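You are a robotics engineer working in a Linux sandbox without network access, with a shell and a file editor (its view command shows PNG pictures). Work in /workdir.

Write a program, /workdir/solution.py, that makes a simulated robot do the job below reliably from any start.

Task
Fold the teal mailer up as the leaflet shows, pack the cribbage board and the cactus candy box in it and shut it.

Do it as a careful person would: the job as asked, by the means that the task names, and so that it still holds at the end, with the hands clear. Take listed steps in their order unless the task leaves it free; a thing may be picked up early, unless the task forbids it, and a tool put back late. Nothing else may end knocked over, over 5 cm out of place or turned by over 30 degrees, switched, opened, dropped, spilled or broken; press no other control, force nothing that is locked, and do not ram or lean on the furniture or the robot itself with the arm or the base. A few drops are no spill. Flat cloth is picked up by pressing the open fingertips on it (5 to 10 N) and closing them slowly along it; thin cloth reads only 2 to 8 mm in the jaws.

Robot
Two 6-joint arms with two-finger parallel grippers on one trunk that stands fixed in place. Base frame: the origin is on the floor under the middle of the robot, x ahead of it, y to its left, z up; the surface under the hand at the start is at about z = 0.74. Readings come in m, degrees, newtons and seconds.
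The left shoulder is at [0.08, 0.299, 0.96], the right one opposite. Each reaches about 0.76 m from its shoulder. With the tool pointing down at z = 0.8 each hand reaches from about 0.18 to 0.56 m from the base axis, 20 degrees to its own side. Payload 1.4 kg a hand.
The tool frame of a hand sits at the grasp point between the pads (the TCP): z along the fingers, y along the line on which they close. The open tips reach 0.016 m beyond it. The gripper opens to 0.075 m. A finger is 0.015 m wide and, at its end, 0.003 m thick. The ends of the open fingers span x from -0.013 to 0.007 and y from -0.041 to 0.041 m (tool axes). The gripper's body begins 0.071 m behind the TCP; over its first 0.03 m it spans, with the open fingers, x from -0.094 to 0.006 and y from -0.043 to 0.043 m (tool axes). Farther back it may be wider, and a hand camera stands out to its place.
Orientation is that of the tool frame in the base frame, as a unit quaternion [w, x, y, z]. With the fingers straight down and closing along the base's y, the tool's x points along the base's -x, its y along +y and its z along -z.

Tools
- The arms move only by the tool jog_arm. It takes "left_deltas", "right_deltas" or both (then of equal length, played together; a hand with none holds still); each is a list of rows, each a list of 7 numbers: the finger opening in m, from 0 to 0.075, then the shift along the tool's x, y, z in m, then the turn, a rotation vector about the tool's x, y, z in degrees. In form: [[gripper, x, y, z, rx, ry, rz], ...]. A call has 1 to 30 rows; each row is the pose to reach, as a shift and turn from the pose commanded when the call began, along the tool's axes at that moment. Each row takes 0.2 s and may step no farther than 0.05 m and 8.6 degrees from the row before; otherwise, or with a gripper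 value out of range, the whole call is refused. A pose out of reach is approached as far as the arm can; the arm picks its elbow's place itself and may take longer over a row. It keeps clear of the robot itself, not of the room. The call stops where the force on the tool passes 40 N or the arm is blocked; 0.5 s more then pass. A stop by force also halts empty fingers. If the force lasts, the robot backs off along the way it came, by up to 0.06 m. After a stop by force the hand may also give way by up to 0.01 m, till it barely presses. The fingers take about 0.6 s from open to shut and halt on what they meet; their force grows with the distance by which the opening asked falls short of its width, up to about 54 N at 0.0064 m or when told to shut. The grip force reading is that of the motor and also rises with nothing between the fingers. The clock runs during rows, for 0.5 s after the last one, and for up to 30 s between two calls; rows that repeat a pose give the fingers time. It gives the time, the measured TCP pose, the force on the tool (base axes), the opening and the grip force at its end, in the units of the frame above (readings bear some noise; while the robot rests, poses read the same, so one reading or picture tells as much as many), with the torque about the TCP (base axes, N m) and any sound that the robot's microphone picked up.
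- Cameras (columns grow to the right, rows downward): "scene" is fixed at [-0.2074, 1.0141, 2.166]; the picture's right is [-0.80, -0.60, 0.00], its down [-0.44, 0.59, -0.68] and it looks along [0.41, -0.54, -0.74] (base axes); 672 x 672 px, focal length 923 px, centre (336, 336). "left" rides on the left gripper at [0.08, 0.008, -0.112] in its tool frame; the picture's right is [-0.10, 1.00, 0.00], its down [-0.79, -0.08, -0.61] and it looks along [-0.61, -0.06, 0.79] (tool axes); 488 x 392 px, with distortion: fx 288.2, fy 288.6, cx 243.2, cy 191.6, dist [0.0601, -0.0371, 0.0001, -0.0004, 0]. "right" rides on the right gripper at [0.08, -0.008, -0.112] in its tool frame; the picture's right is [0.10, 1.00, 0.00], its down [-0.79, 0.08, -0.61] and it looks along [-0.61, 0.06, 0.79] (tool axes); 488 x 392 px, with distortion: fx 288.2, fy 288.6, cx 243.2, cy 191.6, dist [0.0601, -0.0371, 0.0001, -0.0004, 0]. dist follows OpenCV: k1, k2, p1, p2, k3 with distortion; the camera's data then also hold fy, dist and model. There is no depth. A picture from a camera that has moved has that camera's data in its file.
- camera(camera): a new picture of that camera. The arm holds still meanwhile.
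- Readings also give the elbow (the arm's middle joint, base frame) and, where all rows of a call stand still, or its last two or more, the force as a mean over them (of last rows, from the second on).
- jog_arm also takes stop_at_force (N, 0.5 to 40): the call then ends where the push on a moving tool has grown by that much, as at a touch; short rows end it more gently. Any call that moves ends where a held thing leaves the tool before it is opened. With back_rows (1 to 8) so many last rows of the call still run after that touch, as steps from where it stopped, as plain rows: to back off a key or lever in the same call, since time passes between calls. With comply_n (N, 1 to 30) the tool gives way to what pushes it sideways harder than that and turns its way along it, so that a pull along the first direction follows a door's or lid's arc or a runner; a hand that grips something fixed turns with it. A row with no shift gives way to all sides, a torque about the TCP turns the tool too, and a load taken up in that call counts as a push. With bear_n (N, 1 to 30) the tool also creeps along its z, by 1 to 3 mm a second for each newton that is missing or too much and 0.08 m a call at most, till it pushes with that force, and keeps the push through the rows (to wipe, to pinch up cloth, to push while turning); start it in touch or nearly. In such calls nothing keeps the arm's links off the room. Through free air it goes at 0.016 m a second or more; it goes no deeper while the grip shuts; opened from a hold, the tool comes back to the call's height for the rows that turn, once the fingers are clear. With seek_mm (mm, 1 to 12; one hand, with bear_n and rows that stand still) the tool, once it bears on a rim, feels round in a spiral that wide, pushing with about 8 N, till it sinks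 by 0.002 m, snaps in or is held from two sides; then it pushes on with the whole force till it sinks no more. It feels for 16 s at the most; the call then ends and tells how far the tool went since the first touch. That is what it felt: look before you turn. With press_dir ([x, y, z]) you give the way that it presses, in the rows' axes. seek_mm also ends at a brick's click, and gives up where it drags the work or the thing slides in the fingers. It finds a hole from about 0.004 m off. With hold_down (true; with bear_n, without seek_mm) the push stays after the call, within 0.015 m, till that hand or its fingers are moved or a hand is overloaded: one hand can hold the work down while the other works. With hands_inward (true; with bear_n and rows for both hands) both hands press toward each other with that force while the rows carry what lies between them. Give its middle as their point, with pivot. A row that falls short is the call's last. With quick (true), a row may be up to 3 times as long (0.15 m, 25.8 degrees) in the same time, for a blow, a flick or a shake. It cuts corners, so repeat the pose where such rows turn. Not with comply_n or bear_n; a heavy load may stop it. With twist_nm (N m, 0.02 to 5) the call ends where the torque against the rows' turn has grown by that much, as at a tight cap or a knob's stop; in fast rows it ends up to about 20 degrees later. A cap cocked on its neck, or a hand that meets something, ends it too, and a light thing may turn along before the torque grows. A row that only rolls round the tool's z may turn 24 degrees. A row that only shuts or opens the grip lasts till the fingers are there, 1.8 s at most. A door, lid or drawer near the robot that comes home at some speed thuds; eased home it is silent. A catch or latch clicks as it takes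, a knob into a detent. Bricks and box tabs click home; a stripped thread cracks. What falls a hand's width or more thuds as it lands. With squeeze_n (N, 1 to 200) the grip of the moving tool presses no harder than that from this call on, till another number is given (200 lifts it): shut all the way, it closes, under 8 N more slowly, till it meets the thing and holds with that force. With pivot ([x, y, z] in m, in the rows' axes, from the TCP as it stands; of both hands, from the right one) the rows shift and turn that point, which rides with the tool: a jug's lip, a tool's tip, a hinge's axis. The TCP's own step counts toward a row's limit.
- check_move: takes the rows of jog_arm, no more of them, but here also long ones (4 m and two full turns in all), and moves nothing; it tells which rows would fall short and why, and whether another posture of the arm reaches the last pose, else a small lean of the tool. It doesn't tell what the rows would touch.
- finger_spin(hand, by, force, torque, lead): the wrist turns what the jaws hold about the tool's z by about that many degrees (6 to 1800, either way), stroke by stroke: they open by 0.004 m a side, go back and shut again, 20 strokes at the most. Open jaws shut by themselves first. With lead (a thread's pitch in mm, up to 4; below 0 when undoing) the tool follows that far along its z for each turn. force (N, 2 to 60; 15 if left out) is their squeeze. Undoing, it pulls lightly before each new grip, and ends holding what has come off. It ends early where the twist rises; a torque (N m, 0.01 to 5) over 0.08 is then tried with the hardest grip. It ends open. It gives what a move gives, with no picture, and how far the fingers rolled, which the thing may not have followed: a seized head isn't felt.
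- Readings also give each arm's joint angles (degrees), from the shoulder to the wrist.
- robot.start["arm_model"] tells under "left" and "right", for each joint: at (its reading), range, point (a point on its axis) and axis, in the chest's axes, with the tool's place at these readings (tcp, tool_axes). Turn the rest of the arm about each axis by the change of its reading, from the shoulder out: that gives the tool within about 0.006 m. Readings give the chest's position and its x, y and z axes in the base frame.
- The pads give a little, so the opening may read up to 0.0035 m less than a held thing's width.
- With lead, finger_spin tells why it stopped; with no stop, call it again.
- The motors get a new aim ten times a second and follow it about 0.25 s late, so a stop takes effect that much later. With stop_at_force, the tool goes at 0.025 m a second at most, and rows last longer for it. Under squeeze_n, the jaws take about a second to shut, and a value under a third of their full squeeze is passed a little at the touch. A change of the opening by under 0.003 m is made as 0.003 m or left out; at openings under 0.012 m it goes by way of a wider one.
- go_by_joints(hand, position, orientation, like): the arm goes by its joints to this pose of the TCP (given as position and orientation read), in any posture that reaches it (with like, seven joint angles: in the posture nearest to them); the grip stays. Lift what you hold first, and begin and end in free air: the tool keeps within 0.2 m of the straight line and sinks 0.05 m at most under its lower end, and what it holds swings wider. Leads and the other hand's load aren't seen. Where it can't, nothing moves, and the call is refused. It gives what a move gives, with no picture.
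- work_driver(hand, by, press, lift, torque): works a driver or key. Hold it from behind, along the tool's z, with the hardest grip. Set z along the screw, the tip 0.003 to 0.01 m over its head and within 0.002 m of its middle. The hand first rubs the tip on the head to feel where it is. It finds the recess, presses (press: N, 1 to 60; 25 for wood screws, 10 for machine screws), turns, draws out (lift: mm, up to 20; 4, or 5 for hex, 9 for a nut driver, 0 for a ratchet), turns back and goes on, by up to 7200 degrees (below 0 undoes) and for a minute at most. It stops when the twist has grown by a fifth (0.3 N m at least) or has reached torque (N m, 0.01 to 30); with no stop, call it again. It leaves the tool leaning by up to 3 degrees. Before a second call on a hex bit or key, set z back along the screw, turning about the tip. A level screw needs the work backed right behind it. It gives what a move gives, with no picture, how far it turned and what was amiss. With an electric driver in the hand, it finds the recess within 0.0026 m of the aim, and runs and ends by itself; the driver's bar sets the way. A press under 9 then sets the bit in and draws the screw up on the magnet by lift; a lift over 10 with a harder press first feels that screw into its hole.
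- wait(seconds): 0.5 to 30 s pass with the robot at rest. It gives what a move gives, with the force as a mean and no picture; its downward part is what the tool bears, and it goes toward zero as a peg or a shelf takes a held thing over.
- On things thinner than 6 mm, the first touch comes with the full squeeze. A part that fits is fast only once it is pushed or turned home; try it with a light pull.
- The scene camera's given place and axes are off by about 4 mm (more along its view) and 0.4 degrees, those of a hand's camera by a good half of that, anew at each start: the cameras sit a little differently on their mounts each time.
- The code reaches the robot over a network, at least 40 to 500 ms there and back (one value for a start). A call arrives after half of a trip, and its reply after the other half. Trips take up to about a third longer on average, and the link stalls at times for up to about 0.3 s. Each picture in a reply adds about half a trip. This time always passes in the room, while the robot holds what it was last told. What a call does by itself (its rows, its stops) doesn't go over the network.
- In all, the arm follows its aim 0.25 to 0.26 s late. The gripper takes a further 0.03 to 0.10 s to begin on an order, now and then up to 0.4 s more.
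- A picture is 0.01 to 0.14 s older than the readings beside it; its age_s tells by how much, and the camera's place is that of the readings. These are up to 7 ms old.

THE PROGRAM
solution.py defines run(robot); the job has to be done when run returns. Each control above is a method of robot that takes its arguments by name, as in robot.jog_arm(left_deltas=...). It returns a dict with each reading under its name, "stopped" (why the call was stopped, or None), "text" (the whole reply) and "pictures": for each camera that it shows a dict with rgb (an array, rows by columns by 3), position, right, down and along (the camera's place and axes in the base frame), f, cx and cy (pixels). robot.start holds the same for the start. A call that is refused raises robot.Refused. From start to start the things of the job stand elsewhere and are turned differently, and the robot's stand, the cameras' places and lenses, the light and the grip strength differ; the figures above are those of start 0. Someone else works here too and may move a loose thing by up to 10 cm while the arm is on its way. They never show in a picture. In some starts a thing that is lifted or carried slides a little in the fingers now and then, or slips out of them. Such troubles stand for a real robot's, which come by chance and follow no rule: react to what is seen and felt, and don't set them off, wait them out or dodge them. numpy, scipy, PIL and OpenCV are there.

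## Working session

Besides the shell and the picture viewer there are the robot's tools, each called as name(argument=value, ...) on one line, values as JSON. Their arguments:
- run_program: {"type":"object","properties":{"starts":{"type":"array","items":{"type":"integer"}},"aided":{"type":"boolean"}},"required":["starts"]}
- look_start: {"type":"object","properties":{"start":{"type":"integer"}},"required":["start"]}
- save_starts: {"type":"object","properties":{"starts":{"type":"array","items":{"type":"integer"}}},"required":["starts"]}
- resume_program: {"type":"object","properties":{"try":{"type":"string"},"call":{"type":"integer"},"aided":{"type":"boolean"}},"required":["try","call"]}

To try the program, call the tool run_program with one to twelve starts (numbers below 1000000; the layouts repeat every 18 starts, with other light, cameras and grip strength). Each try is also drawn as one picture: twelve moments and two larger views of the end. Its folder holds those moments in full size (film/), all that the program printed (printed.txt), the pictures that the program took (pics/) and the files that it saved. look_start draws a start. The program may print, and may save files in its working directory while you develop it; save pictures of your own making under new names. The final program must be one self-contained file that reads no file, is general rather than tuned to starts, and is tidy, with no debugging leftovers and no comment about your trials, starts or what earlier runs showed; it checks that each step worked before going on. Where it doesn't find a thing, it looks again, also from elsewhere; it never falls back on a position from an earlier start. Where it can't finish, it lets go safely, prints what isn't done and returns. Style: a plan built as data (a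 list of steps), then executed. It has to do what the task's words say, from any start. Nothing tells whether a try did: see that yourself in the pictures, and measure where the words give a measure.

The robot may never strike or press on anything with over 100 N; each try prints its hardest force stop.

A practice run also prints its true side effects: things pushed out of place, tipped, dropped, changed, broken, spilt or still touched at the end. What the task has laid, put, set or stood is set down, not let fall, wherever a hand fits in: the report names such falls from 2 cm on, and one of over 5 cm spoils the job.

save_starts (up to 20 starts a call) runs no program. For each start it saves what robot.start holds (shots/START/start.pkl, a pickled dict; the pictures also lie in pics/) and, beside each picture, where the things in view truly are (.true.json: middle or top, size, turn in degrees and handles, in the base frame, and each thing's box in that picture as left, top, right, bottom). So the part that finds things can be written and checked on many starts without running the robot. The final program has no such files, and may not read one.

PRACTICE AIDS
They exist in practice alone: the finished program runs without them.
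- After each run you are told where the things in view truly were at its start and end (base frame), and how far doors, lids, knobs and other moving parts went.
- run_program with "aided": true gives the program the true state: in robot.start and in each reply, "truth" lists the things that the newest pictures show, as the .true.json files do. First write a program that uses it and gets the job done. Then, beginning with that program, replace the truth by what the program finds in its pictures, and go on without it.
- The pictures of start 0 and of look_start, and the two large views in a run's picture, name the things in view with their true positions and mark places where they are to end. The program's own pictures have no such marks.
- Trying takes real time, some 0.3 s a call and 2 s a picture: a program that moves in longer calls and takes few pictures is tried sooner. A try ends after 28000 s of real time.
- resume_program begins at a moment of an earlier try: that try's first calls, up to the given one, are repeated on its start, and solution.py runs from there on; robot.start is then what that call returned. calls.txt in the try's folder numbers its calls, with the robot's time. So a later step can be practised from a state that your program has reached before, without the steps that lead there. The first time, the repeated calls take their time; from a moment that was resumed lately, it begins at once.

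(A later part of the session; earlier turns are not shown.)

run_program(starts=[45,32,33,34,35,36,41,47], aided=true)

```text
start 45: the program ran to its end; ended at 931 s after 837 calls; force stops 0; side effects: none; picture: runs/123_start45/film.png
truly, at the start (base frame, m): teal mailer middle [0.457, -0.052, 0.742], turned -71.0 degrees; cribbage board middle [0.681, 0.124, 0.748], turned -23.0 degrees; teal mailer inside top [0.46, -0.051, 0.743], turned -71.0 degrees; cactus candy box middle [0.466, -0.387, 0.749], turned 4.0 degrees; teal mailer right front ear middle [0.416, -0.18, 0.742], turned to -0.0 degrees (shut 90.0, open 0.0); teal mailer front wall middle [0.379, -0.079, 0.742], turned to 0.0 degrees (shut 90.0, open 0.0); teal mailer right outer wall middle [0.497, -0.165, 0.742], turned to -0.0 degrees (shut 90.0, open 0.0); teal mailer right wall top middle [0.508, -0.198, 0.742], turned to -0.0 degrees (shut 90.0, open 0.0); teal mailer right inner wall middle [0.519, -0.23, 0.742], turned to -0.0 degrees (shut 90.0, open 0.0); teal mailer left front ear middle [0.344, 0.022, 0.742], turned to -0.0 degrees (shut 90.0, open 0.0); teal mailer right back ear middle [0.569, -0.126, 0.741], turned to 0.0 degrees (shut 90.0, open 0.0); teal mailer left inner wall middle [0.394, 0.126, 0.742], turned to 0.0 degrees (shut 90.0, open 0.0); teal mailer back wall middle [0.535, -0.024, 0.741], turned to 0.0 degrees (shut 90.0, open 0.0); teal mailer left outer wall middle [0.417, 0.061, 0.742], turned to -0.0 degrees (shut 90.0, open 0.0); teal mailer left wall top middle [0.405, 0.094, 0.742], turned to 0.0 degrees (shut 90.0, open 0.0); mailer leaflet middle [0.668, -0.452, 0.873], turned -90.0 degrees
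truly, at the end (base frame, m): teal mailer left wall top middle [0.368, 0.138, 0.804], turned to 93.5 degrees (shut 90.0, open 0.0); teal mailer left outer wall middle [0.368, 0.141, 0.773], turned to 89.6 degrees (shut 90.0, open 0.0); teal mailer left lid wing middle [0.369, 0.13, 0.779], turned to 90.1 degrees (shut 90.0, open 0.0); teal mailer left inner wall middle [0.368, 0.134, 0.773], turned to 85.9 degrees (shut 90.0, open 0.0); teal mailer lid middle [0.367, 0.053, 0.802], turned to 91.4 degrees (shut 90.0, open 0.0); teal mailer front wall middle [0.314, 0.054, 0.773], turned to 89.2 degrees (shut 90.0, open 0.0); teal mailer tuck flap middle [0.317, 0.054, 0.772], turned to 88.2 degrees (shut 90.0, open 0.0); teal mailer right wall top middle [0.365, -0.032, 0.804], turned to 93.1 degrees (shut 90.0, open 0.0); teal mailer right outer wall middle [0.365, -0.036, 0.773], turned to 89.6 degrees (shut 90.0, open 0.0); teal mailer back wall middle [0.417, 0.052, 0.773], turned to 91.2 degrees (shut 90.0, open 0.0); teal mailer right inner wall middle [0.365, -0.028, 0.773], turned to 86.2 degrees (shut 90.0, open 0.0); teal mailer right lid wing middle [0.366, -0.024, 0.779], turned to 89.0 degrees (shut 90.0, open 0.0); mailer leaflet middle [0.668, -0.452, 0.873], turned -90.0 degrees
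truly, parts that move: teal mailer right front ear turns from 90 (shut) to 0 (open) degrees: -0 at the start, -5.8 to 155.7 on the way, 89.4 at the end; teal mailer front wall turns from 90 (shut) to 0 (open) degrees: 0 at the start, 0 to 138.9 on the way, 89.2 at the end; teal mailer right outer wall turns from 90 (shut) to 0 (open) degrees: -0 at the start, -0 to 90.4 on the way, 89.6 at the end; teal mailer right wall top turns from 90 (shut) to 0 (open) degrees: -0 at the start, -0 to 94.8 on the way, 93.1 at the end; teal mailer right inner wall turns from 90 (shut) to 0 (open) degrees: -0 at the start, -0.1 to 109.9 on the way, 86.2 at the end; teal mailer left front ear turns from 90 (shut) to 0 (open) degrees: -0 at the start, -5.8 to 159.1 on the way, 89.4 at the end; teal mailer right back ear turns from 90 (shut) to 0 (open) degrees: 0 at the start, -5.8 to 151.6 on the way, 89.4 at the end; teal mailer left inner wall turns from 90 (shut) to 0 (open) degrees: 0 at the start, 0 to 99.2 on the way, 85.9 at the end
DONE
box[360 55 -91] err[-6 2 -0] fr=89 ba=93 li=90 fl=88 lfe=90 lbe=90 lo=89 lt=86(94) li=91(86) lw=90 rfe=90 rbe=90 ro=90 rt=86(93) ri=91(86) rw=88

start 32: the program ran to its end; ended at 1178 s after 939 calls; force stops 1, the hardest at 40 N; side effects: none; picture: runs/123_start32/film.png
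truly, at the start (base frame, m): teal mailer middle [0.421, 0.043, 0.741], turned -109.0 degrees; cribbage board middle [0.648, 0.306, 0.748], turned -80.0 degrees; teal mailer inside top [0.425, 0.042, 0.743], turned -109.0 degrees; cactus candy box middle [0.542, -0.252, 0.749], turned -55.0 degrees; teal mailer right inner wall middle [0.358, -0.135, 0.741], turned to -0.0 degrees (shut 90.0, open 0.0); teal mailer right wall top middle [0.37, -0.103, 0.741], turned to -0.0 degrees (shut 90.0, open 0.0); teal mailer left front ear middle [0.38, 0.172, 0.741], turned to -0.0 degrees (shut 90.0, open 0.0); teal mailer left inner wall middle [0.484, 0.221, 0.741], turned to -0.0 degrees (shut 90.0, open 0.0)
truly, at the end (base frame, m): teal mailer left wall top middle [0.35, 0.138, 0.804], turned to 93.6 degrees (shut 90.0, open 0.0); teal mailer left outer wall middle [0.35, 0.142, 0.773], turned to 89.6 degrees (shut 90.0, open 0.0); teal mailer left lid wing middle [0.352, 0.13, 0.779], turned to 90.6 degrees (shut 90.0, open 0.0); teal mailer left inner wall middle [0.35, 0.135, 0.773], turned to 85.8 degrees (shut 90.0, open 0.0); teal mailer lid middle [0.351, 0.053, 0.802], turned to 91.3 degrees (shut 90.0, open 0.0); teal mailer front wall middle [0.299, 0.053, 0.773], turned to 89.2 degrees (shut 90.0, open 0.0); teal mailer tuck flap middle [0.302, 0.053, 0.772], turned to 88.3 degrees (shut 90.0, open 0.0); teal mailer right wall top middle [0.352, -0.032, 0.805], turned to 85.2 degrees (shut 90.0, open 0.0); teal mailer right outer wall middle [0.352, -0.035, 0.773], turned to 89.6 degrees (shut 90.0, open 0.0); teal mailer back wall middle [0.402, 0.054, 0.773], turned to 91.2 degrees (shut 90.0, open 0.0); teal mailer right inner wall middle [0.352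, -0.028, 0.774], turned to 94.1 degrees (shut 90.0, open 0.0); teal mailer right lid wing middle [0.353, -0.024, 0.779], turned to 89.9 degrees (shut 90.0, open 0.0); mailer leaflet middle [0.722, -0.321, 0.873], turned -89.0 degrees
truly, parts that move: teal mailer right inner wall turns from 90 (shut) to 0 (open) degrees: -0 at the start, -0.2 to 110.8 on the way, 94.1 at the end; teal mailer right wall top turns from 90 (shut) to 0 (open) degrees: -0 at the start, -0.1 to 89.7 on the way, 85.2 at the end; teal mailer left front ear turns from 90 (shut) to 0 (open) degrees: -0 at the start, -4.2 to 152.9 on the way, 89.4 at the end; teal mailer left inner wall turns from 90 (shut) to 0 (open) degrees: -0 at the start, -0 to 99.4 on the way, 85.8 at the end; teal mailer left wall top turns from 90 (shut) to 0 (open) degrees: -0 at the start, -0.1 to 99.6 on the way, 93.6 at the end; teal mailer left outer wall turns from 90 (shut) to 0 (open) degrees: -0 at the start, -0 to 90.4 on the way, 89.6 at the end; teal mailer front wall turns from 90 (shut) to 0 (open) degrees: 0 at the start, 0 to 137.8 on the way, 89.2 at the end; teal mailer left back ear turns from 90 (shut) to 0 (open) degrees: 0 at the start, -7.1 to 144.1 on the way, 89.5 at the end
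DONE
box[347 53 -90] err[-4 -0 -1] fr=90 ba=92 li=91 fl=86(88) lfe=90 lbe=90 lo=89 lt=87(94) li=91(86) lw=91 rfe=90 rbe=89 ro=90 rt=86 ri=91(94) rw=90

start 33: the program ran to its end; ended at 1134 s after 860 calls; force stops 0; side effects: none; picture: runs/123_start33/film.png
truly, at the start (base frame, m): teal mailer middle [0.363, -0.017, 0.741], turned -108.0 degrees; cribbage board middle [0.577, 0.157, 0.748], turned 6.0 degrees; teal mailer inside top [0.367, -0.018, 0.743], turned -108.0 degrees; cactus candy box middle [0.355, -0.304, 0.749], turned 2.0 degrees; teal mailer right wall top middle [0.314, -0.163, 0.741], turned to -0.0 degrees (shut 90.0, open 0.0); teal mailer right outer wall middle [0.325, -0.13, 0.741], turned to -0.0 degrees (shut 90.0, open 0.0); teal mailer right inner wall middle [0.304, -0.196, 0.741], turned to -0.0 degrees (shut 90.0, open 0.0); teal mailer right front ear middle [0.252, -0.093, 0.741], turned to -0.0 degrees (shut 90.0, open 0.0); teal mailer right back ear middle [0.407, -0.144, 0.741], turned to 0.0 degrees (shut 90.0, open 0.0); teal mailer front wall middle [0.285, 0.01, 0.741], turned to 0.0 degrees (shut 90.0, open 0.0); teal mailer back wall middle [0.442, -0.043, 0.741], turned to -0.0 degrees (shut 90.0, open 0.0); teal mailer right lid wing middle [0.487, -0.164, 0.741], turned to 0.0 degrees (shut 90.0, open 0.0); teal mailer lid middle [0.519, -0.069, 0.741], turned to -0.0 degrees (shut 90.0, open 0.0); teal mailer left front ear middle [0.32, 0.111, 0.741], turned to -0.0 degrees (shut 90.0, open 0.0); teal mailer left outer wall middle [0.401, 0.097, 0.741], turned to -0.0 degrees (shut 90.0, open 0.0); teal mailer left back ear middle [0.475, 0.06, 0.741], turned to 0.0 degrees (shut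 90.0, open 0.0)
truly, at the end (base frame, m): teal mailer left wall top middle [0.365, 0.135, 0.804], turned to 93.8 degrees (shut 90.0, open 0.0); teal mailer left outer wall middle [0.365, 0.138, 0.773], turned to 89.6 degrees (shut 90.0, open 0.0); teal mailer left inner wall middle [0.365, 0.131, 0.773], turned to 85.5 degrees (shut 90.0, open 0.0); teal mailer left lid wing middle [0.366, 0.126, 0.779], turned to 92.2 degrees (shut 90.0, open 0.0); teal mailer lid middle [0.363, 0.05, 0.802], turned to 91.3 degrees (shut 90.0, open 0.0); teal mailer front wall middle [0.311, 0.051, 0.773], turned to 89.2 degrees (shut 90.0, open 0.0); teal mailer tuck flap middle [0.314, 0.051, 0.772], turned to 88.2 degrees (shut 90.0, open 0.0); teal mailer right wall top middle [0.36, -0.036, 0.805], turned to 89.4 degrees (shut 90.0, open 0.0); teal mailer right outer wall middle [0.36, -0.039, 0.773], turned to 89.6 degrees (shut 90.0, open 0.0); teal mailer right inner wall middle [0.36, -0.032, 0.774], turned to 90.0 degrees (shut 90.0, open 0.0); teal mailer right lid wing middle [0.362, -0.027, 0.779], turned to 89.8 degrees (shut 90.0, open 0.0); teal mailer back wall middle [0.413, 0.048, 0.773], turned to 91.2 degrees (shut 90.0, open 0.0); mailer leaflet middle [0.595, -0.424, 0.873], turned -91.0 degrees
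truly, parts that move: teal mailer right wall top turns from 90 (shut) to 0 (open) degrees: -0 at the start, -0 to 92.2 on the way, 89.4 at the end; teal mailer right outer wall turns from 90 (shut) to 0 (open) degrees: -0 at the start, -0.1 to 90.4 on the way, 89.6 at the end; teal mailer right inner wall turns from 90 (shut) to 0 (open) degrees: -0 at the start, -0.1 to 109.7 on the way, 90 at the end; teal mailer right front ear turns from 90 (shut) to 0 (open) degrees: -0 at the start, -5.9 to 153.6 on the way, 89.5 at the end; teal mailer right back ear turns from 90 (shut) to 0 (open) degrees: 0 at the start, -4.5 to 148 on the way, 89.4 at the end; teal mailer front wall turns from 90 (shut) to 0 (open) degrees: 0 at the start, 0 to 139 on the way, 89.2 at the end; teal mailer back wall turns from 90 (shut) to 0 (open) degrees: -0 at the start, -0 to 137.7 on the way, 91.2 at the end; teal mailer right lid wing turns from 90 (shut) to 0 (open) degrees: 0 at the start, 0 to 151.4 on the way, 89.8 at the end
DONE
box[364 51 -92] err[1 1 0] fr=89 ba=93 li=90 fl=87 lfe=90 lbe=90 lo=89 lt=86(94) li=91(86) lw=93 rfe=90 rbe=90 ro=89 rt=87(89) ri=91 rw=87(90)

start 34: the program ran to its end; ended at 967 s after 856 calls; force stops 0; side effects: none; picture: runs/123_start34/film.png
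truly, at the start (base frame, m): teal mailer middle [0.28, 0.012, 0.741], turned -102.0 degrees; cribbage board middle [0.344, 0.276, 0.748], turned 8.0 degrees; teal mailer inside top [0.284, 0.011, 0.743], turned -102.0 degrees; cactus candy box middle [0.39, -0.255, 0.749], turned 54.0 degrees; teal mailer left outer wall middle [0.305, 0.13, 0.741], turned to -0.0 degrees (shut 90.0, open 0.0); teal mailer left wall top middle [0.312, 0.164, 0.741], turned to -0.0 degrees (shut 90.0, open 0.0); teal mailer left inner wall middle [0.318, 0.197, 0.741], turned to -0.0 degrees (shut 90.0, open 0.0); teal mailer left back ear middle [0.382, 0.101, 0.741], turned to 0.0 degrees (shut 90.0, open 0.0); teal mailer left front ear middle [0.222, 0.134, 0.741], turned to -0.0 degrees (shut 90.0, open 0.0); teal mailer right outer wall middle [0.256, -0.105, 0.741], turned to -0.0 degrees (shut 90.0, open 0.0); teal mailer right wall top middle [0.249, -0.139, 0.741], turned to -0.0 degrees (shut 90.0, open 0.0); teal mailer right back ear middle [0.338, -0.11, 0.741], turned to 0.0 degrees (shut 90.0, open 0.0); teal mailer right inner wall middle [0.242, -0.173, 0.741], turned to -0.0 degrees (shut 90.0, open 0.0); teal mailer right front ear middle [0.179, -0.077, 0.741], turned to -0.0 degrees (shut 90.0, open 0.0); teal mailer back wall middle [0.362, -0.005, 0.741], turned to -0.0 degrees (shut 90.0, open 0.0); teal mailer front wall middle [0.199, 0.029, 0.741], turned to 0.0 degrees (shut 90.0, open 0.0)
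truly, at the end (base frame, m): teal mailer left wall top middle [0.36, 0.137, 0.804], turned to 93.8 degrees (shut 90.0, open 0.0); teal mailer left outer wall middle [0.36, 0.14, 0.773], turned to 89.6 degrees (shut 90.0, open 0.0); teal mailer left lid wing middle [0.361, 0.129, 0.779], turned to 89.9 degrees (shut 90.0, open 0.0); teal mailer left inner wall middle [0.36, 0.133, 0.773], turned to 85.5 degrees (shut 90.0, open 0.0); teal mailer lid middle [0.359, 0.052, 0.802], turned to 91.4 degrees (shut 90.0, open 0.0); teal mailer front wall middle [0.307, 0.052, 0.773], turned to 89.2 degrees (shut 90.0, open 0.0); teal mailer tuck flap middle [0.31, 0.052, 0.772], turned to 88.2 degrees (shut 90.0, open 0.0); teal mailer right wall top middle [0.358, -0.034, 0.805], turned to 89.4 degrees (shut 90.0, open 0.0); teal mailer back wall middle [0.41, 0.051, 0.773], turned to 91.2 degrees (shut 90.0, open 0.0); mailer leaflet middle [0.597, -0.375, 0.873], turned -89.0 degrees; teal mailer right outer wall middle [0.358, -0.037, 0.773], turned to 89.6 degrees (shut 90.0, open 0.0); teal mailer right inner wall middle [0.358, -0.03, 0.774], turned to 89.9 degrees (shut 90.0, open 0.0)
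truly, parts that move: teal mailer left outer wall turns from 90 (shut) to 0 (open) degrees: -0 at the start, -0 to 90.4 on the way, 89.6 at the end; teal mailer left wall top turns from 90 (shut) to 0 (open) degrees: -0 at the start, -0.2 to 99.4 on the way, 93.8 at the end; teal mailer left inner wall turns from 90 (shut) to 0 (open) degrees: -0 at the start, -0 to 99.4 on the way, 85.5 at the end; teal mailer left back ear turns from 90 (shut) to 0 (open) degrees: 0 at the start, -7.6 to 151.9 on the way, 89.5 at the end; teal mailer left front ear turns from 90 (shut) to 0 (open) degrees: -0 at the start, -6.5 to 158.6 on the way, 89.4 at the end; teal mailer right outer wall turns from 90 (shut) to 0 (open) degrees: -0 at the start, -0.1 to 90.4 on the way, 89.6 at the end; teal mailer right wall top turns from 90 (shut) to 0 (open) degrees: -0 at the start, -0 to 91.8 on the way, 89.4 at the end; teal mailer right back ear turns from 90 (shut) to 0 (open) degrees: 0 at the start, -5.7 to 145.5 on the way, 89.4 at the end
DONE
box[356 57 -91] err[-3 5 0] fr=90 ba=92 li=91 fl=88 lfe=90 lbe=90 lo=90 lt=87(94) li=91(86) lw=87(90) rfe=90 rbe=90 ro=89 rt=86(89) ri=91 rw=86(89)

start 35: the program ran to its end; ended at 1374 s after 960 calls; force stops 0; side effects: none; picture: runs/123_start35/film.png
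truly, at the start (base frame, m): teal mailer middle [0.255, 0.072, 0.741], turned -85.0 degrees; cribbage board middle [0.471, 0.434, 0.748], turned 82.0 degrees; teal mailer inside top [0.259, 0.072, 0.743], turned -85.0 degrees; cactus candy box middle [0.382, -0.203, 0.749], turned 111.0 degrees; teal mailer right outer wall middle [0.266, -0.047, 0.741], turned to -0.0 degrees (shut 90.0, open 0.0); teal mailer right wall top middle [0.269, -0.082, 0.741], turned to -0.0 degrees (shut 90.0, open 0.0); teal mailer right back ear middle [0.346, -0.028, 0.741], turned to 0.0 degrees (shut 90.0, open 0.0); teal mailer right inner wall middle [0.272, -0.116, 0.741], turned to -0.0 degrees (shut 90.0, open 0.0); teal mailer right front ear middle [0.183, -0.043, 0.741], turned to -0.0 degrees (shut 90.0, open 0.0); teal mailer left back ear middle [0.326, 0.187, 0.741], turned to 0.0 degrees (shut 90.0, open 0.0); teal mailer left inner wall middle [0.237, 0.26, 0.741], turned to -0.0 degrees (shut 90.0, open 0.0); teal mailer back wall middle [0.337, 0.08, 0.741], turned to -0.0 degrees (shut 90.0, open 0.0); teal mailer left lid wing middle [0.409, 0.187, 0.741], turned to 0.0 degrees (shut 90.0, open 0.0); teal mailer left wall top middle [0.24, 0.226, 0.741], turned to -0.0 degrees (shut 90.0, open 0.0); teal mailer front wall middle [0.172, 0.064, 0.741], turned to 0.0 degrees (shut 90.0, open 0.0); teal mailer left outer wall middle [0.244, 0.192, 0.741], turned to -0.0 degrees (shut 90.0, open 0.0)
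truly, at the end (base frame, m): teal mailer left wall top middle [0.379, 0.136, 0.804], turned to 93.9 degrees (shut 90.0, open 0.0); teal mailer left outer wall middle [0.379, 0.14, 0.773], turned to 89.6 degrees (shut 90.0, open 0.0); teal mailer left lid wing middle [0.38, 0.128, 0.779], turned to 89.2 degrees (shut 90.0, open 0.0); teal mailer left inner wall middle [0.379, 0.132, 0.773], turned to 85.4 degrees (shut 90.0, open 0.0); teal mailer lid middle [0.377, 0.051, 0.802], turned to 91.5 degrees (shut 90.0, open 0.0); mailer leaflet middle [0.585, -0.295, 0.873], turned -90.0 degrees; teal mailer front wall middle [0.325, 0.052, 0.773], turned to 89.2 degrees (shut 90.0, open 0.0); teal mailer tuck flap middle [0.328, 0.052, 0.772], turned to 88.1 degrees (shut 90.0, open 0.0); teal mailer right wall top middle [0.375, -0.034, 0.804], turned to 90.8 degrees (shut 90.0, open 0.0); teal mailer right outer wall middle [0.375, -0.037, 0.773], turned to 89.6 degrees (shut 90.0, open 0.0); teal mailer back wall middle [0.428, 0.05, 0.773], turned to 91.2 degrees (shut 90.0, open 0.0); teal mailer right inner wall middle [0.375, -0.03, 0.774], turned to 88.5 degrees (shut 90.0, open 0.0); teal mailer right lid wing middle [0.377, -0.025, 0.779], turned to 91.2 degrees (shut 90.0, open 0.0)
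truly, parts that move: teal mailer right outer wall turns from 90 (shut) to 0 (open) degrees: -0 at the start, -0.1 to 90.4 on the way, 89.6 at the end; teal mailer right wall top turns from 90 (shut) to 0 (open) degrees: -0 at the start, -0.1 to 92.6 on the way, 90.8 at the end; teal mailer right back ear turns from 90 (shut) to 0 (open) degrees: 0 at the start, -5.7 to 149.9 on the way, 89.4 at the end; teal mailer right inner wall turns from 90 (shut) to 0 (open) degrees: -0 at the start, -0.1 to 110.1 on the way, 88.5 at the end; teal mailer right front ear turns from 90 (shut) to 0 (open) degrees: -0 at the start, -5.3 to 150.3 on the way, 89.4 at the end; teal mailer left back ear turns from 90 (shut) to 0 (open) degrees: 0 at the start, -6.9 to 148.4 on the way, 89.5 at the end; teal mailer left inner wall turns from 90 (shut) to 0 (open) degrees: -0 at the start, -0 to 98.9 on the way, 85.4 at the end; teal mailer back wall turns from 90 (shut) to 0 (open) degrees: -0 at the start, -0.1 to 138.6 on the way, 91.2 at the end
DONE
box[369 54 -91] err[-8 3 0] fr=89 ba=92 li=91 fl=86(88) lfe=90 lbe=90 lo=89 lt=87(94) li=91(85) lw=90 rfe=90 rbe=90 ro=90 rt=86(91) ri=91 rw=89

start 36: the program ran to its end; ended at 1128 s after 839 calls; force stops 0; side effects: none; picture: runs/123_start36/film.png
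truly, at the start (base frame, m): teal mailer middle [0.438, 0.17, 0.741], turned -80.0 degrees; cribbage board middle [0.697, 0.408, 0.748], turned -89.0 degrees; teal mailer inside top [0.442, 0.17, 0.743], turned -80.0 degrees; cactus candy box middle [0.48, -0.247, 0.749], turned 151.0 degrees; teal mailer left inner wall middle [0.405, 0.355, 0.741], turned to -0.0 degrees (shut 90.0, open 0.0); teal mailer left wall top middle [0.411, 0.322, 0.741], turned to -0.0 degrees (shut 90.0, open 0.0); teal mailer left front ear middle [0.339, 0.261, 0.741], turned to -0.0 degrees (shut 90.0, open 0.0); teal mailer left outer wall middle [0.417, 0.288, 0.741], turned to -0.0 degrees (shut 90.0, open 0.0); teal mailer left back ear middle [0.499, 0.29, 0.741], turned to 0.0 degrees (shut 90.0, open 0.0)
truly, at the end (base frame, m): teal mailer left wall top middle [0.364, 0.133, 0.805], turned to 90.2 degrees (shut 90.0, open 0.0); teal mailer left outer wall middle [0.365, 0.136, 0.773], turned to 89.6 degrees (shut 90.0, open 0.0); teal mailer left lid wing middle [0.366, 0.125, 0.779], turned to 89.9 degrees (shut 90.0, open 0.0); teal mailer lid middle [0.363, 0.048, 0.802], turned to 91.4 degrees (shut 90.0, open 0.0); teal mailer front wall middle [0.311, 0.049, 0.773], turned to 89.2 degrees (shut 90.0, open 0.0); teal mailer tuck flap middle [0.314, 0.049, 0.772], turned to 88.1 degrees (shut 90.0, open 0.0); teal mailer right wall top middle [0.361, -0.037, 0.805], turned to 83.2 degrees (shut 90.0, open 0.0); teal mailer right outer wall middle [0.361, -0.041, 0.773], turned to 89.6 degrees (shut 90.0, open 0.0); teal mailer back wall middle [0.414, 0.047, 0.773], turned to 91.2 degrees (shut 90.0, open 0.0); teal mailer right inner wall middle [0.361, -0.034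, 0.775], turned to 96.1 degrees (shut 90.0, open 0.0); teal mailer right lid wing middle [0.363, -0.03, 0.779], turned to 89.4 degrees (shut 90.0, open 0.0)
truly, parts that move: teal mailer left inner wall turns from 90 (shut) to 0 (open) degrees: -0 at the start, -0 to 110 on the way, 89.1 at the end; teal mailer left wall top turns from 90 (shut) to 0 (open) degrees: -0 at the start, -0.1 to 99.5 on the way, 90.2 at the end; teal mailer left front ear turns from 90 (shut) to 0 (open) degrees: -0 at the start, -3.5 to 157.4 on the way, 89.4 at the end; teal mailer left outer wall turns from 90 (shut) to 0 (open) degrees: -0 at the start, -0 to 90.4 on the way, 89.6 at the end; teal mailer left back ear turns from 90 (shut) to 0 (open) degrees: 0 at the start, -8.1 to 149.4 on the way, 89.5 at the end; teal mailer front wall turns from 90 (shut) to 0 (open) degrees: 0 at the start, -0.1 to 137.3 on the way, 89.2 at the end; teal mailer back wall turns from 90 (shut) to 0 (open) degrees: -0 at the start, -0 to 138.9 on the way, 91.2 at the end; teal mailer left lid wing turns from 90 (shut) to 0 (open) degrees: 0 at the start, 0 to 151.8 on the way, 89.9 at the end
DONE
box[363 54 -91] err[-0 6 -0] fr=89 ba=93 li=91 fl=88 lfe=90 lbe=90 lo=89 lt=87(90) li=91 lw=91 rfe=90 rbe=90 ro=90 rt=86(83) ri=91(96) rw=90

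start 41: the program ran to its end; ended at 1143 s after 873 calls; force stops 0; side effects: none; picture: runs/123_start41/film.png
truly, at the start (base frame, m): teal mailer middle [0.484, 0.18, 0.741], turned 169.0 degrees; cribbage board middle [0.334, 0.357, 0.748], turned -169.0 degrees; teal mailer inside top [0.483, 0.176, 0.743], turned 169.0 degrees; cactus candy box middle [0.335, -0.272, 0.749], turned -49.0 degrees; teal mailer right lid wing middle [0.354, 0.038, 0.741], turned to 0.0 degrees (shut 90.0, open 0.0); teal mailer right back ear middle [0.362, 0.12, 0.741], turned to 0.0 degrees (shut 90.0, open 0.0); teal mailer right inner wall middle [0.298, 0.216, 0.741], turned to -0.0 degrees (shut 90.0, open 0.0); teal mailer right wall top middle [0.332, 0.21, 0.741], turned to -0.0 degrees (shut 90.0, open 0.0); teal mailer tuck flap middle [0.437, -0.058, 0.741], turned to -0.0 degrees (shut 90.0, open 0.0); teal mailer right outer wall middle [0.366, 0.203, 0.741], turned to -0.0 degrees (shut 90.0, open 0.0); teal mailer lid middle [0.452, 0.018, 0.741], turned to -0.0 degrees (shut 90.0, open 0.0); teal mailer right front ear middle [0.394, 0.281, 0.741], turned to -0.0 degrees (shut 90.0, open 0.0); teal mailer back wall middle [0.468, 0.098, 0.741], turned to -0.0 degrees (shut 90.0, open 0.0); teal mailer front wall middle [0.499, 0.261, 0.741], turned to 0.0 degrees (shut 90.0, open 0.0); teal mailer left lid wing middle [0.55, 0.0, 0.741], turned to 0.0 degrees (shut 90.0, open 0.0); teal mailer left back ear middle [0.574, 0.079, 0.741], turned to 0.0 degrees (shut 90.0, open 0.0)
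truly, at the end (base frame, m): teal mailer middle [0.357, 0.055, 0.741], turned -92.0 degrees; teal mailer left wall top middle [0.36, 0.14, 0.804], turned to 94.1 degrees (shut 90.0, open 0.0); teal mailer left outer wall middle [0.36, 0.143, 0.773], turned to 89.6 degrees (shut 90.0, open 0.0); teal mailer left lid wing middle [0.361, 0.132, 0.779], turned to 90.4 degrees (shut 90.0, open 0.0); teal mailer left inner wall middle [0.36, 0.136, 0.773], turned to 85.2 degrees (shut 90.0, open 0.0); teal mailer lid middle [0.358, 0.055, 0.802], turned to 91.4 degrees (shut 90.0, open 0.0); teal mailer front wall middle [0.305, 0.057, 0.773], turned to 89.2 degrees (shut 90.0, open 0.0); teal mailer tuck flap middle [0.308, 0.057, 0.772], turned to 88.2 degrees (shut 90.0, open 0.0); mailer leaflet middle [0.573, -0.39, 0.873], turned -79.0 degrees; teal mailer right wall top middle [0.354, -0.03, 0.804], turned to 92.6 degrees (shut 90.0, open 0.0); teal mailer right outer wall middle [0.354, -0.033, 0.773], turned to 89.6 degrees (shut 90.0, open 0.0); teal mailer right inner wall middle [0.354, -0.026, 0.774], turned to 86.8 degrees (shut 90.0, open 0.0); teal mailer back wall middle [0.408, 0.053, 0.773], turned to 91.2 degrees (shut 90.0, open 0.0); teal mailer right lid wing middle [0.356, -0.021, 0.779], turned to 91.7 degrees (shut 90.0, open 0.0)
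truly, parts that move: teal mailer right lid wing turns from 90 (shut) to 0 (open) degrees: 0 at the start, -1.3 to 154.7 on the way, 91.7 at the end; teal mailer right back ear turns from 90 (shut) to 0 (open) degrees: 0 at the start, -5.3 to 151.1 on the way, 89.5 at the end; teal mailer right inner wall turns from 90 (shut) to 0 (open) degrees: -0 at the start, -0.1 to 109.8 on the way, 86.8 at the end; teal mailer right wall top turns from 90 (shut) to 0 (open) degrees: -0 at the start, -0.1 to 93.9 on the way, 92.6 at the end; teal mailer tuck flap turns from 90 (shut) to 0 (open) degrees: -0 at the start, -0 to 130.4 on the way, 88.2 at the end; teal mailer right outer wall turns from 90 (shut) to 0 (open) degrees: -0 at the start, -1 to 90.4 on the way, 89.6 at the end; teal mailer lid turns from 90 (shut) to 0 (open) degrees: -0 at the start, -4.3 to 91.5 on the way, 91.4 at the end; teal mailer right front ear turns from 90 (shut) to 0 (open) degrees: -0 at the start, -5 to 156.3 on the way, 89.5 at the end
DONE
box[359 52 -93] err[2 -3 -1] fr=88 ba=94 li=90 fl=87 lfe=90 lbe=90 lo=90 lt=87(94) li=91(85) lw=87(90) rfe=90 rbe=90 ro=90 rt=86(93) ri=91(87) rw=92

start 47: the program ran to its end; ended at 1116 s after 962 calls; force stops 2, the hardest at 40 N; side effects: none; picture: runs/123_start47/film.png
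truly, at the start (base frame, m): teal mailer middle [0.408, 0.015, 0.741], turned -99.0 degrees; cribbage board middle [0.529, 0.264, 0.748], turned 51.0 degrees; teal mailer inside top [0.412, 0.014, 0.743], turned -99.0 degrees; cactus candy box middle [0.23, -0.162, 0.749], turned 91.0 degrees; teal mailer right front ear middle [0.31, -0.079, 0.741], turned to -0.0 degrees (shut 90.0, open 0.0); teal mailer right wall top middle [0.383, -0.138, 0.741], turned to -0.0 degrees (shut 90.0, open 0.0); teal mailer right inner wall middle [0.378, -0.172, 0.741], turned to -0.0 degrees (shut 90.0, open 0.0); teal mailer right outer wall middle [0.389, -0.104, 0.741], turned to -0.0 degrees (shut 90.0, open 0.0); teal mailer front wall middle [0.326, 0.028, 0.741], turned to 0.0 degrees (shut 90.0, open 0.0); teal mailer right back ear middle [0.471, -0.104, 0.741], turned to 0.0 degrees (shut 90.0, open 0.0); teal mailer back wall middle [0.49, 0.002, 0.741], turned to -0.0 degrees (shut 90.0, open 0.0); teal mailer right lid wing middle [0.554, -0.11, 0.741], turned to 0.0 degrees (shut 90.0, open 0.0); teal mailer left front ear middle [0.344, 0.134, 0.741], turned to -0.0 degrees (shut 90.0, open 0.0); teal mailer lid middle [0.57, -0.011, 0.741], turned to -0.0 degrees (shut 90.0, open 0.0); teal mailer left outer wall middle [0.427, 0.133, 0.741], turned to -0.0 degrees (shut 90.0, open 0.0); teal mailer left back ear middle [0.505, 0.108, 0.741], turned to 0.0 degrees (shut 90.0, open 0.0)
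truly, at the end (base frame, m): teal mailer left wall top middle [0.352, 0.127, 0.804], turned to 90.6 degrees (shut 90.0, open 0.0); teal mailer left outer wall middle [0.352, 0.13, 0.773], turned to 89.6 degrees (shut 90.0, open 0.0); teal mailer left lid wing middle [0.353, 0.119, 0.779], turned to 89.5 degrees (shut 90.0, open 0.0); teal mailer left inner wall middle [0.352, 0.123, 0.774], turned to 88.8 degrees (shut 90.0, open 0.0); teal mailer lid middle [0.353, 0.042, 0.802], turned to 91.4 degrees (shut 90.0, open 0.0); teal mailer front wall middle [0.301, 0.041, 0.773], turned to 89.2 degrees (shut 90.0, open 0.0); teal mailer tuck flap middle [0.304, 0.041, 0.772], turned to 88.1 degrees (shut 90.0, open 0.0); teal mailer right wall top middle [0.354, -0.043, 0.805], turned to 89.7 degrees (shut 90.0, open 0.0); teal mailer right outer wall middle [0.354, -0.047, 0.773], turned to 89.6 degrees (shut 90.0, open 0.0); teal mailer right inner wall middle [0.354, -0.04, 0.774], turned to 89.7 degrees (shut 90.0, open 0.0); teal mailer right lid wing middle [0.355, -0.035, 0.779], turned to 90.2 degrees (shut 90.0, open 0.0); teal mailer back wall middle [0.404, 0.043, 0.773], turned to 91.2 degrees (shut 90.0, open 0.0); mailer leaflet middle [0.589, -0.425, 0.873], turned -90.0 degrees
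truly, parts that move: teal mailer right front ear turns from 90 (shut) to 0 (open) degrees: -0 at the start, -5.1 to 162 on the way, 89.5 at the end; teal mailer right wall top turns from 90 (shut) to 0 (open) degrees: -0 at the start, -0 to 91.1 on the way, 89.7 at the end; teal mailer right inner wall turns from 90 (shut) to 0 (open) degrees: -0 at the start, -0.1 to 110.1 on the way, 89.7 at the end; teal mailer right outer wall turns from 90 (shut) to 0 (open) degrees: -0 at the start, -0.1 to 90.4 on the way, 89.6 at the end; teal mailer front wall turns from 90 (shut) to 0 (open) degrees: 0 at the start, 0 to 138.5 on the way, 89.2 at the end; teal mailer right back ear turns from 90 (shut) to 0 (open) degrees: 0 at the start, -6 to 147.8 on the way, 89.4 at the end; teal mailer back wall turns from 90 (shut) to 0 (open) degrees: -0 at the start, -0.1 to 138.7 on the way, 91.2 at the end; teal mailer right lid wing turns from 90 (shut) to 0 (open) degrees: 0 at the start, 0 to 152.2 on the way, 90.2 at the end
DONE
box[362 51 -89] err[9 9 -0] fr=89 ba=93 li=91 fl=88 lfe=90 lbe=90 lo=89 lt=87(91) li=91 lw=90 rfe=90 rbe=90 ro=90 rt=87(90) ri=91 rw=89
```

```bash
cd /workdir; ./sm 123
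```

```text
123_start32 t=1178 real=891 cpu=123 fmai0 pcba17 [!33 the cribbage board is not in the hand] +48 +67 +89 sbip111 [!127 a move was stopped: stopped in row 10 (left hand): the force on the to] +146 +165 lfw184 +219 +241 +265 rfw287 mfwsu309 rbw334 mbwsu375 fRbe400 fRfe437 rRsw463 pRt542 <click551> fLbe558 fLfe607 rLsw633 <click670> pLt683 pcb711 +742 fLw773 fRw808 btf857 sl897 E939
123_start33 t=1134 real=871 cpu=113 fmai0 pcba17 +39 sbip61 +84 lfw103 +138 +160 +182 rfw204 mfwsu226 rbw251 mbwsu292 fRbe319 fRfe356 rRsw382 pRt459 <click468> fLbe475 fLfe524 rLsw550 <click591> pLt604 pcb632 +663 fLw694 fRw729 btf778 sl818 E860
123_start34 t=967 real=782 cpu=114 fmai0 pcba17 +39 sbip61 +84 lfw103 +138 +160 +184 rfw206 mfwsu232 rbw257 mbwsu298 fRbe323 fRfe360 rRsw386 b442 <click454> pRt463 fLbe477 fLfe526 rLsw552 <click585> pLt602 pcb630 +661 fLw692 fRw727 btf776 sl816 E856
123_start35 t=1374 real=1013 cpu=128 fmai0 pcba17 [!33 the candy box is not in the hand] +48 sbip70 +93 lfw112 sbip147 lfw168 +203 +225 +247 rfw269 mfwsu291 rbw316 mbwsu357 fRbe382 fRfe419 rRsw445 b501 pRt524 <click533> fLbe540 fLfe589 rLsw615 b648 <click650> pLt667 pcb695 [!706 a move was stopped: stopped in row 4 (left hand): the held thing left ] [r!715 the cribbage board is not in the hand] +730 +763 fLw794 fRw829 btf878 sl918 E960
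123_start36 t=1128 real=877 cpu=116 fmai0 pcba17 +33 sbip55 lfw76 +109 +131 +155 rfw177 mfwsu199 rbw224 mbwsu265 fRbe290 fRfe327 rRsw353 pRt432 <click441> fLbe448 fLfe497 rLsw523 pLt579 <click602> pcb609 +642 fLw673 fRw708 btf757 sl797 E839
123_start41 t=1142 real=878 cpu=113 fmai0 pcba17 +39 sbip61 +84 +105 lfw124 +159 +181 +203 rfw225 mfwsu247 rbw272 mbwsu313 fRbe338 fRfe375 rRsw401 b457 pRt478 <click487> fLbe494 fLfe543 rLsw569 <click602> pLt619 pcb647 +678 fLw709 fRw744 btf793 sl833 E873
123_start45 t=931 real=748 cpu=98 fmai0 pcba17 sbip39 lfw62 +97 +119 +141 +163 rfw185 mfwsu207 rbw232 mbwsu273 fRbe298 fRfe335 rRsw361 <click435> pRt444 fLbe458 fLfe507 rLsw533 <click566> pLt583 pcb611 +642 fLw673 fRw708 btf757 sl797 E837
123_start47 t=1116 real=893 cpu=133 fmai0 pcba17 +39 [!43 the arm would meet the robot's body] +62 [!66 the arm would meet the robot's body] +81 sbip103 [!119 a move was stopped: stopped in row 9 (left hand): the force on the too] +138 +157 lfw176 +211 [!219 a move was stopped: stopped in row 2 (left hand): the force on the too] +234 +262 +284 rfw306 mfwsu328 rbw353 mbwsu394 fRbe419 fRfe456 rRsw482 pRt561 <click570> fLbe577 fLfe626 rLsw652 <click697> pLt706 pcb734 +765 fLw796 fRw831 btf880 sl920 E962
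```

```bash
cd /workdir; W=330 ./lg 123_start32 111 146; echo; W=330 ./lg 123_start47 103 138; echo;  W=330 ./lg 123_start47 205 234
```

```text
111 ITEM candy 1v [356 -410 178] err[-6 0 0]
== slide the blank into place | call 111 t=125 real=90 cpu=16 chk=12 | box[418 44 -110] err[-3 1 -1] 
113 rest |l[-204 -210 188] e[4 0 -2] F[0 1 0] g51.2/0 
115 rest |r[375 -1 191] e[0 -1 1] F[1 1 1] g63.7/0 
117 slide_blank |l[-191 15 54] e[4 2 1] F[0 -3 -1] 
119 slide_blank |r[118 40 54] e[1 1 1] F[0 -1 0] 
120 LOOK l 167/167 l[-2 1 0] box[418 43 -110] err[-3 0 -1] 
121 LOOK r 149/165 r[0 5 -2] box[417 44 -110] err[-4 1 -1] 
123 slide_blank |l[-193 11 9] e[2 -2 2] F[0 1 0] |r[116 37 8] e[-1 -2 0] F[0 1 0] 
125 slide_blank |l[-194 8 3] e[1 -5 0] F[0 0 8] |r[116 37 3] e[-1 -2 0] F[0 0 9] 
  ! {'stopped': 'stopped in row 10 (left hand): the force on the tool passed its limit at 40 N (the readings are from after the stop); the commanded pose is now the measured one', 'stopped in row 10 (left hand)': 'the force on the tool passed its limit at 40 N (th
127 slide_blank |l[-234 -57 3] e[0 0 0] F[0 0 0] |r[71 47 6] e[0 0 0] F[2 0 -1] M[424 81 -98 0] 
TROUBLE a move was stopped: stopped in row 10 (left hand): the force on the tool passed its limit at 40 N (the readings are from after the stop); the commanded pose is now the measured one
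#   a move was stopped: stopped in row 10 (left hand): the force on the tool passed its limit at 40 N (the readings are from after the stop); the commanded pose is now the measured one
129 clear_hands |l[-233 -56 3] e[0 0 0] F[0 -1 0] 
131 clear_hands |l[-233 -56 3] e[0 0 0] F[0 -1 0] 
133 clear_hands |l[-233 -56 72] e[0 0 -1] F[0 -1 0] 
135 clear_hands |r[70 49 5] e[-1 1 -1] F[0 -1 1] 
137 clear_hands |r[70 49 5] e[-1 1 -1] F[2 -2 1] 
139 clear_hands |r[80 43 72] e[-1 3 -3] F[0 -1 -1] 
141 rest |l[-210 -211 187] e[-3 0 -3] F[-1 1 1] 
143 rest |r[372 3 184] e[-4 4 -6] F[0 0 0] 
146 LOOK lrs 843/860 l[3 50 0] r[30 -71 1] box[420 82 -98] err[-4 1 0] 
  inspect  843/860 |  843/860 |  843/860 |  843/860
== slide the blank into place | call 146 t=161 real=117 cpu=21 chk=15 | box[420 82 -98] err[-4 1 0] 

103 ITEM candy 1v [332 -411 -30] err[6 3 0]
== slide the blank into place | call 103 t=113 real=88 cpu=22 chk=11 | box[415 19 -99] err[8 5 0] 
105 rest |l[-267 -170 189] e[1 -1 0] F[0 1 1] g75.1/0 
107 rest |r[343 -72 190] e[-2 0 0] F[0 1 0] g64.4/0 
109 slide_blank |l[-197 13 55] e[-2 0 2] F[0 -2 -1] 
111 slide_blank |r[114 37 55] e[-3 -2 3] F[1 -1 1] 
112 LOOK l 155/156 l[-2 0 1] box[414 19 -99] err[7 5 0] 
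113 LOOK r 134/141 r[0 2 -1] box[414 19 -99] err[7 5 0] 
115 slide_blank |l[-194 13 7] e[1 0 0] F[-1 0 0] |r[116 38 8] e[-1 -1 1] F[0 -1 1] 
117 slide_blank |l[-195 13 3] e[0 0 1] F[0 0 8] |r[118 37 3] e[1 -2 0] F[0 -1 8] 
  ! {'stopped': 'stopped in row 9 (left hand): the force on the tool passed its limit at 40 N (the readings are from after the stop); the commanded pose is now the measured one', 'stopped in row 9 (left hand)': 'the force on the tool passed its limit at 40 N (the 
119 slide_blank |l[-217 -33 3] e[0 0 0] F[0 -1 -1] |r[91 46 5] e[0 0 0] F[0 -1 1] M[405 34 -90 0] 
TROUBLE a move was stopped: stopped in row 9 (left hand): the force on the tool passed its limit at 40 N (the readings are from after the stop); the commanded pose is now the measured one
#   a move was stopped: stopped in row 9 (left hand): the force on the tool passed its limit at 40 N (the readings are from after the stop); the commanded pose is now the measured one
121 clear_hands |l[-217 -32 4] e[1 1 1] F[0 0 0] 
123 clear_hands |l[-217 -32 4] e[1 1 1] F[0 0 -1] 
125 clear_hands |l[-216 -33 72] e[1 0 -1] F[0 0 0] 
127 clear_hands |r[89 50 6] e[-2 3 0] F[0 1 0] 
129 clear_hands |r[89 50 6] e[-2 3 0] F[-1 0 0] 
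131 clear_hands |r[94 44 74] e[-3 4 -1] F[-2 1 -1] 
133 rest |l[-267 -165 191] e[1 3 1] F[0 1 1] 
135 rest |r[345 -73 184] e[1 -2 -5] F[0 0 0] 
138 LOOK lrs 746/833 l[0 43 0] r[6 -49 0] box[413 40 -90] err[8 6 0] 
  inspect  746/833 |  746/833 |  746/833 |  746/833
== slide the blank into place | call 138 t=143 real=111 cpu=26 chk=14 | box[413 40 -90] err[8 6 0] 

205 roll_up |l[-25 -29 2] e[0 -4 0] F[1 0 9] g60.6/0 
207 roll_up |l[-25 -32 3] e[0 -4 0] F[1 -1 9] g74.5/0 
209 roll_up |l[-28 -25 9] e[-3 1 -2] F[1 -1 -1] g74.8/0 
211 LOOK lr 259/267 l[-1 -13 0] r[1 -12 0] box[401 66 -69] err[7 6 0] fr=8
  inspect fr11>8 259/267
== lift the front wall | call 211 t=207 real=165 cpu=32 chk=21 | box[401 66 -69] err[7 6 0] fr=8
213 stand_on_base |l[-23 -37 9] e[2 1 2] F[-1 -1 0] g74.8/0 
215 stand_on_base |l[-26 -39 2] e[-1 -2 -1] F[-1 -1 20] g74.5/0 
217 pinch_front_wall |l[-26 -37 2] e[-1 1 -1] F[-1 -3 18] g74.5/0 
  ! {'stopped': 'stopped in row 2 (left hand): the force on the tool passed its limit at 40 N (the readings are from after the stop); the commanded pose is now the measured one', 'stopped in row 2 (left hand)': 'the force on the tool passed its limit at 40 N (the 
219 pinch_front_wall |l[-29 -78 3] e[0 0 0] F[-1 1 0] g73.1/0 M[396 61 -69 0] 
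TROUBLE a move was stopped: stopped in row 2 (left hand): the force on the tool passed its limit at 40 N (the readings are from after the stop); the commanded pose is now the measured one
#   a move was stopped: stopped in row 2 (left hand): the force on the tool passed its limit at 40 N (the readings are from after the stop); the commanded pose is now the measured one
221 clear_hands |l[-29 -79 3] e[1 0 0] F[-1 -1 1] g68.1/0 
223 clear_hands |l[-28 -78 3] e[1 0 0] F[-1 -1 0] g75.1/0 
225 clear_hands |l[-26 -79 70] e[2 0 -2] F[-1 0 0] g75.1/0 
227 clear_hands |r[311 -249 187] e[-2 -6 2] F[0 0 0] 
229 rest |l[-268 -17 186] e[0 0 -4] F[0 0 0] g75.1/0 
231 rest |r[310 -240 193] e[-1 -1 4] F[0 0 0] 
234 LOOK lrs 701/747 l[1 -3 0] r[2 -2 0] box[404 68 -69] err[7 7 0] fr=8
  inspect  701/747 |  701/747 |  701/747 |  701/747
== lift the front wall | call 234 t=225 real=179 cpu=36 chk=23 | box[404 68 -69] err[7 7 0] fr=8
```

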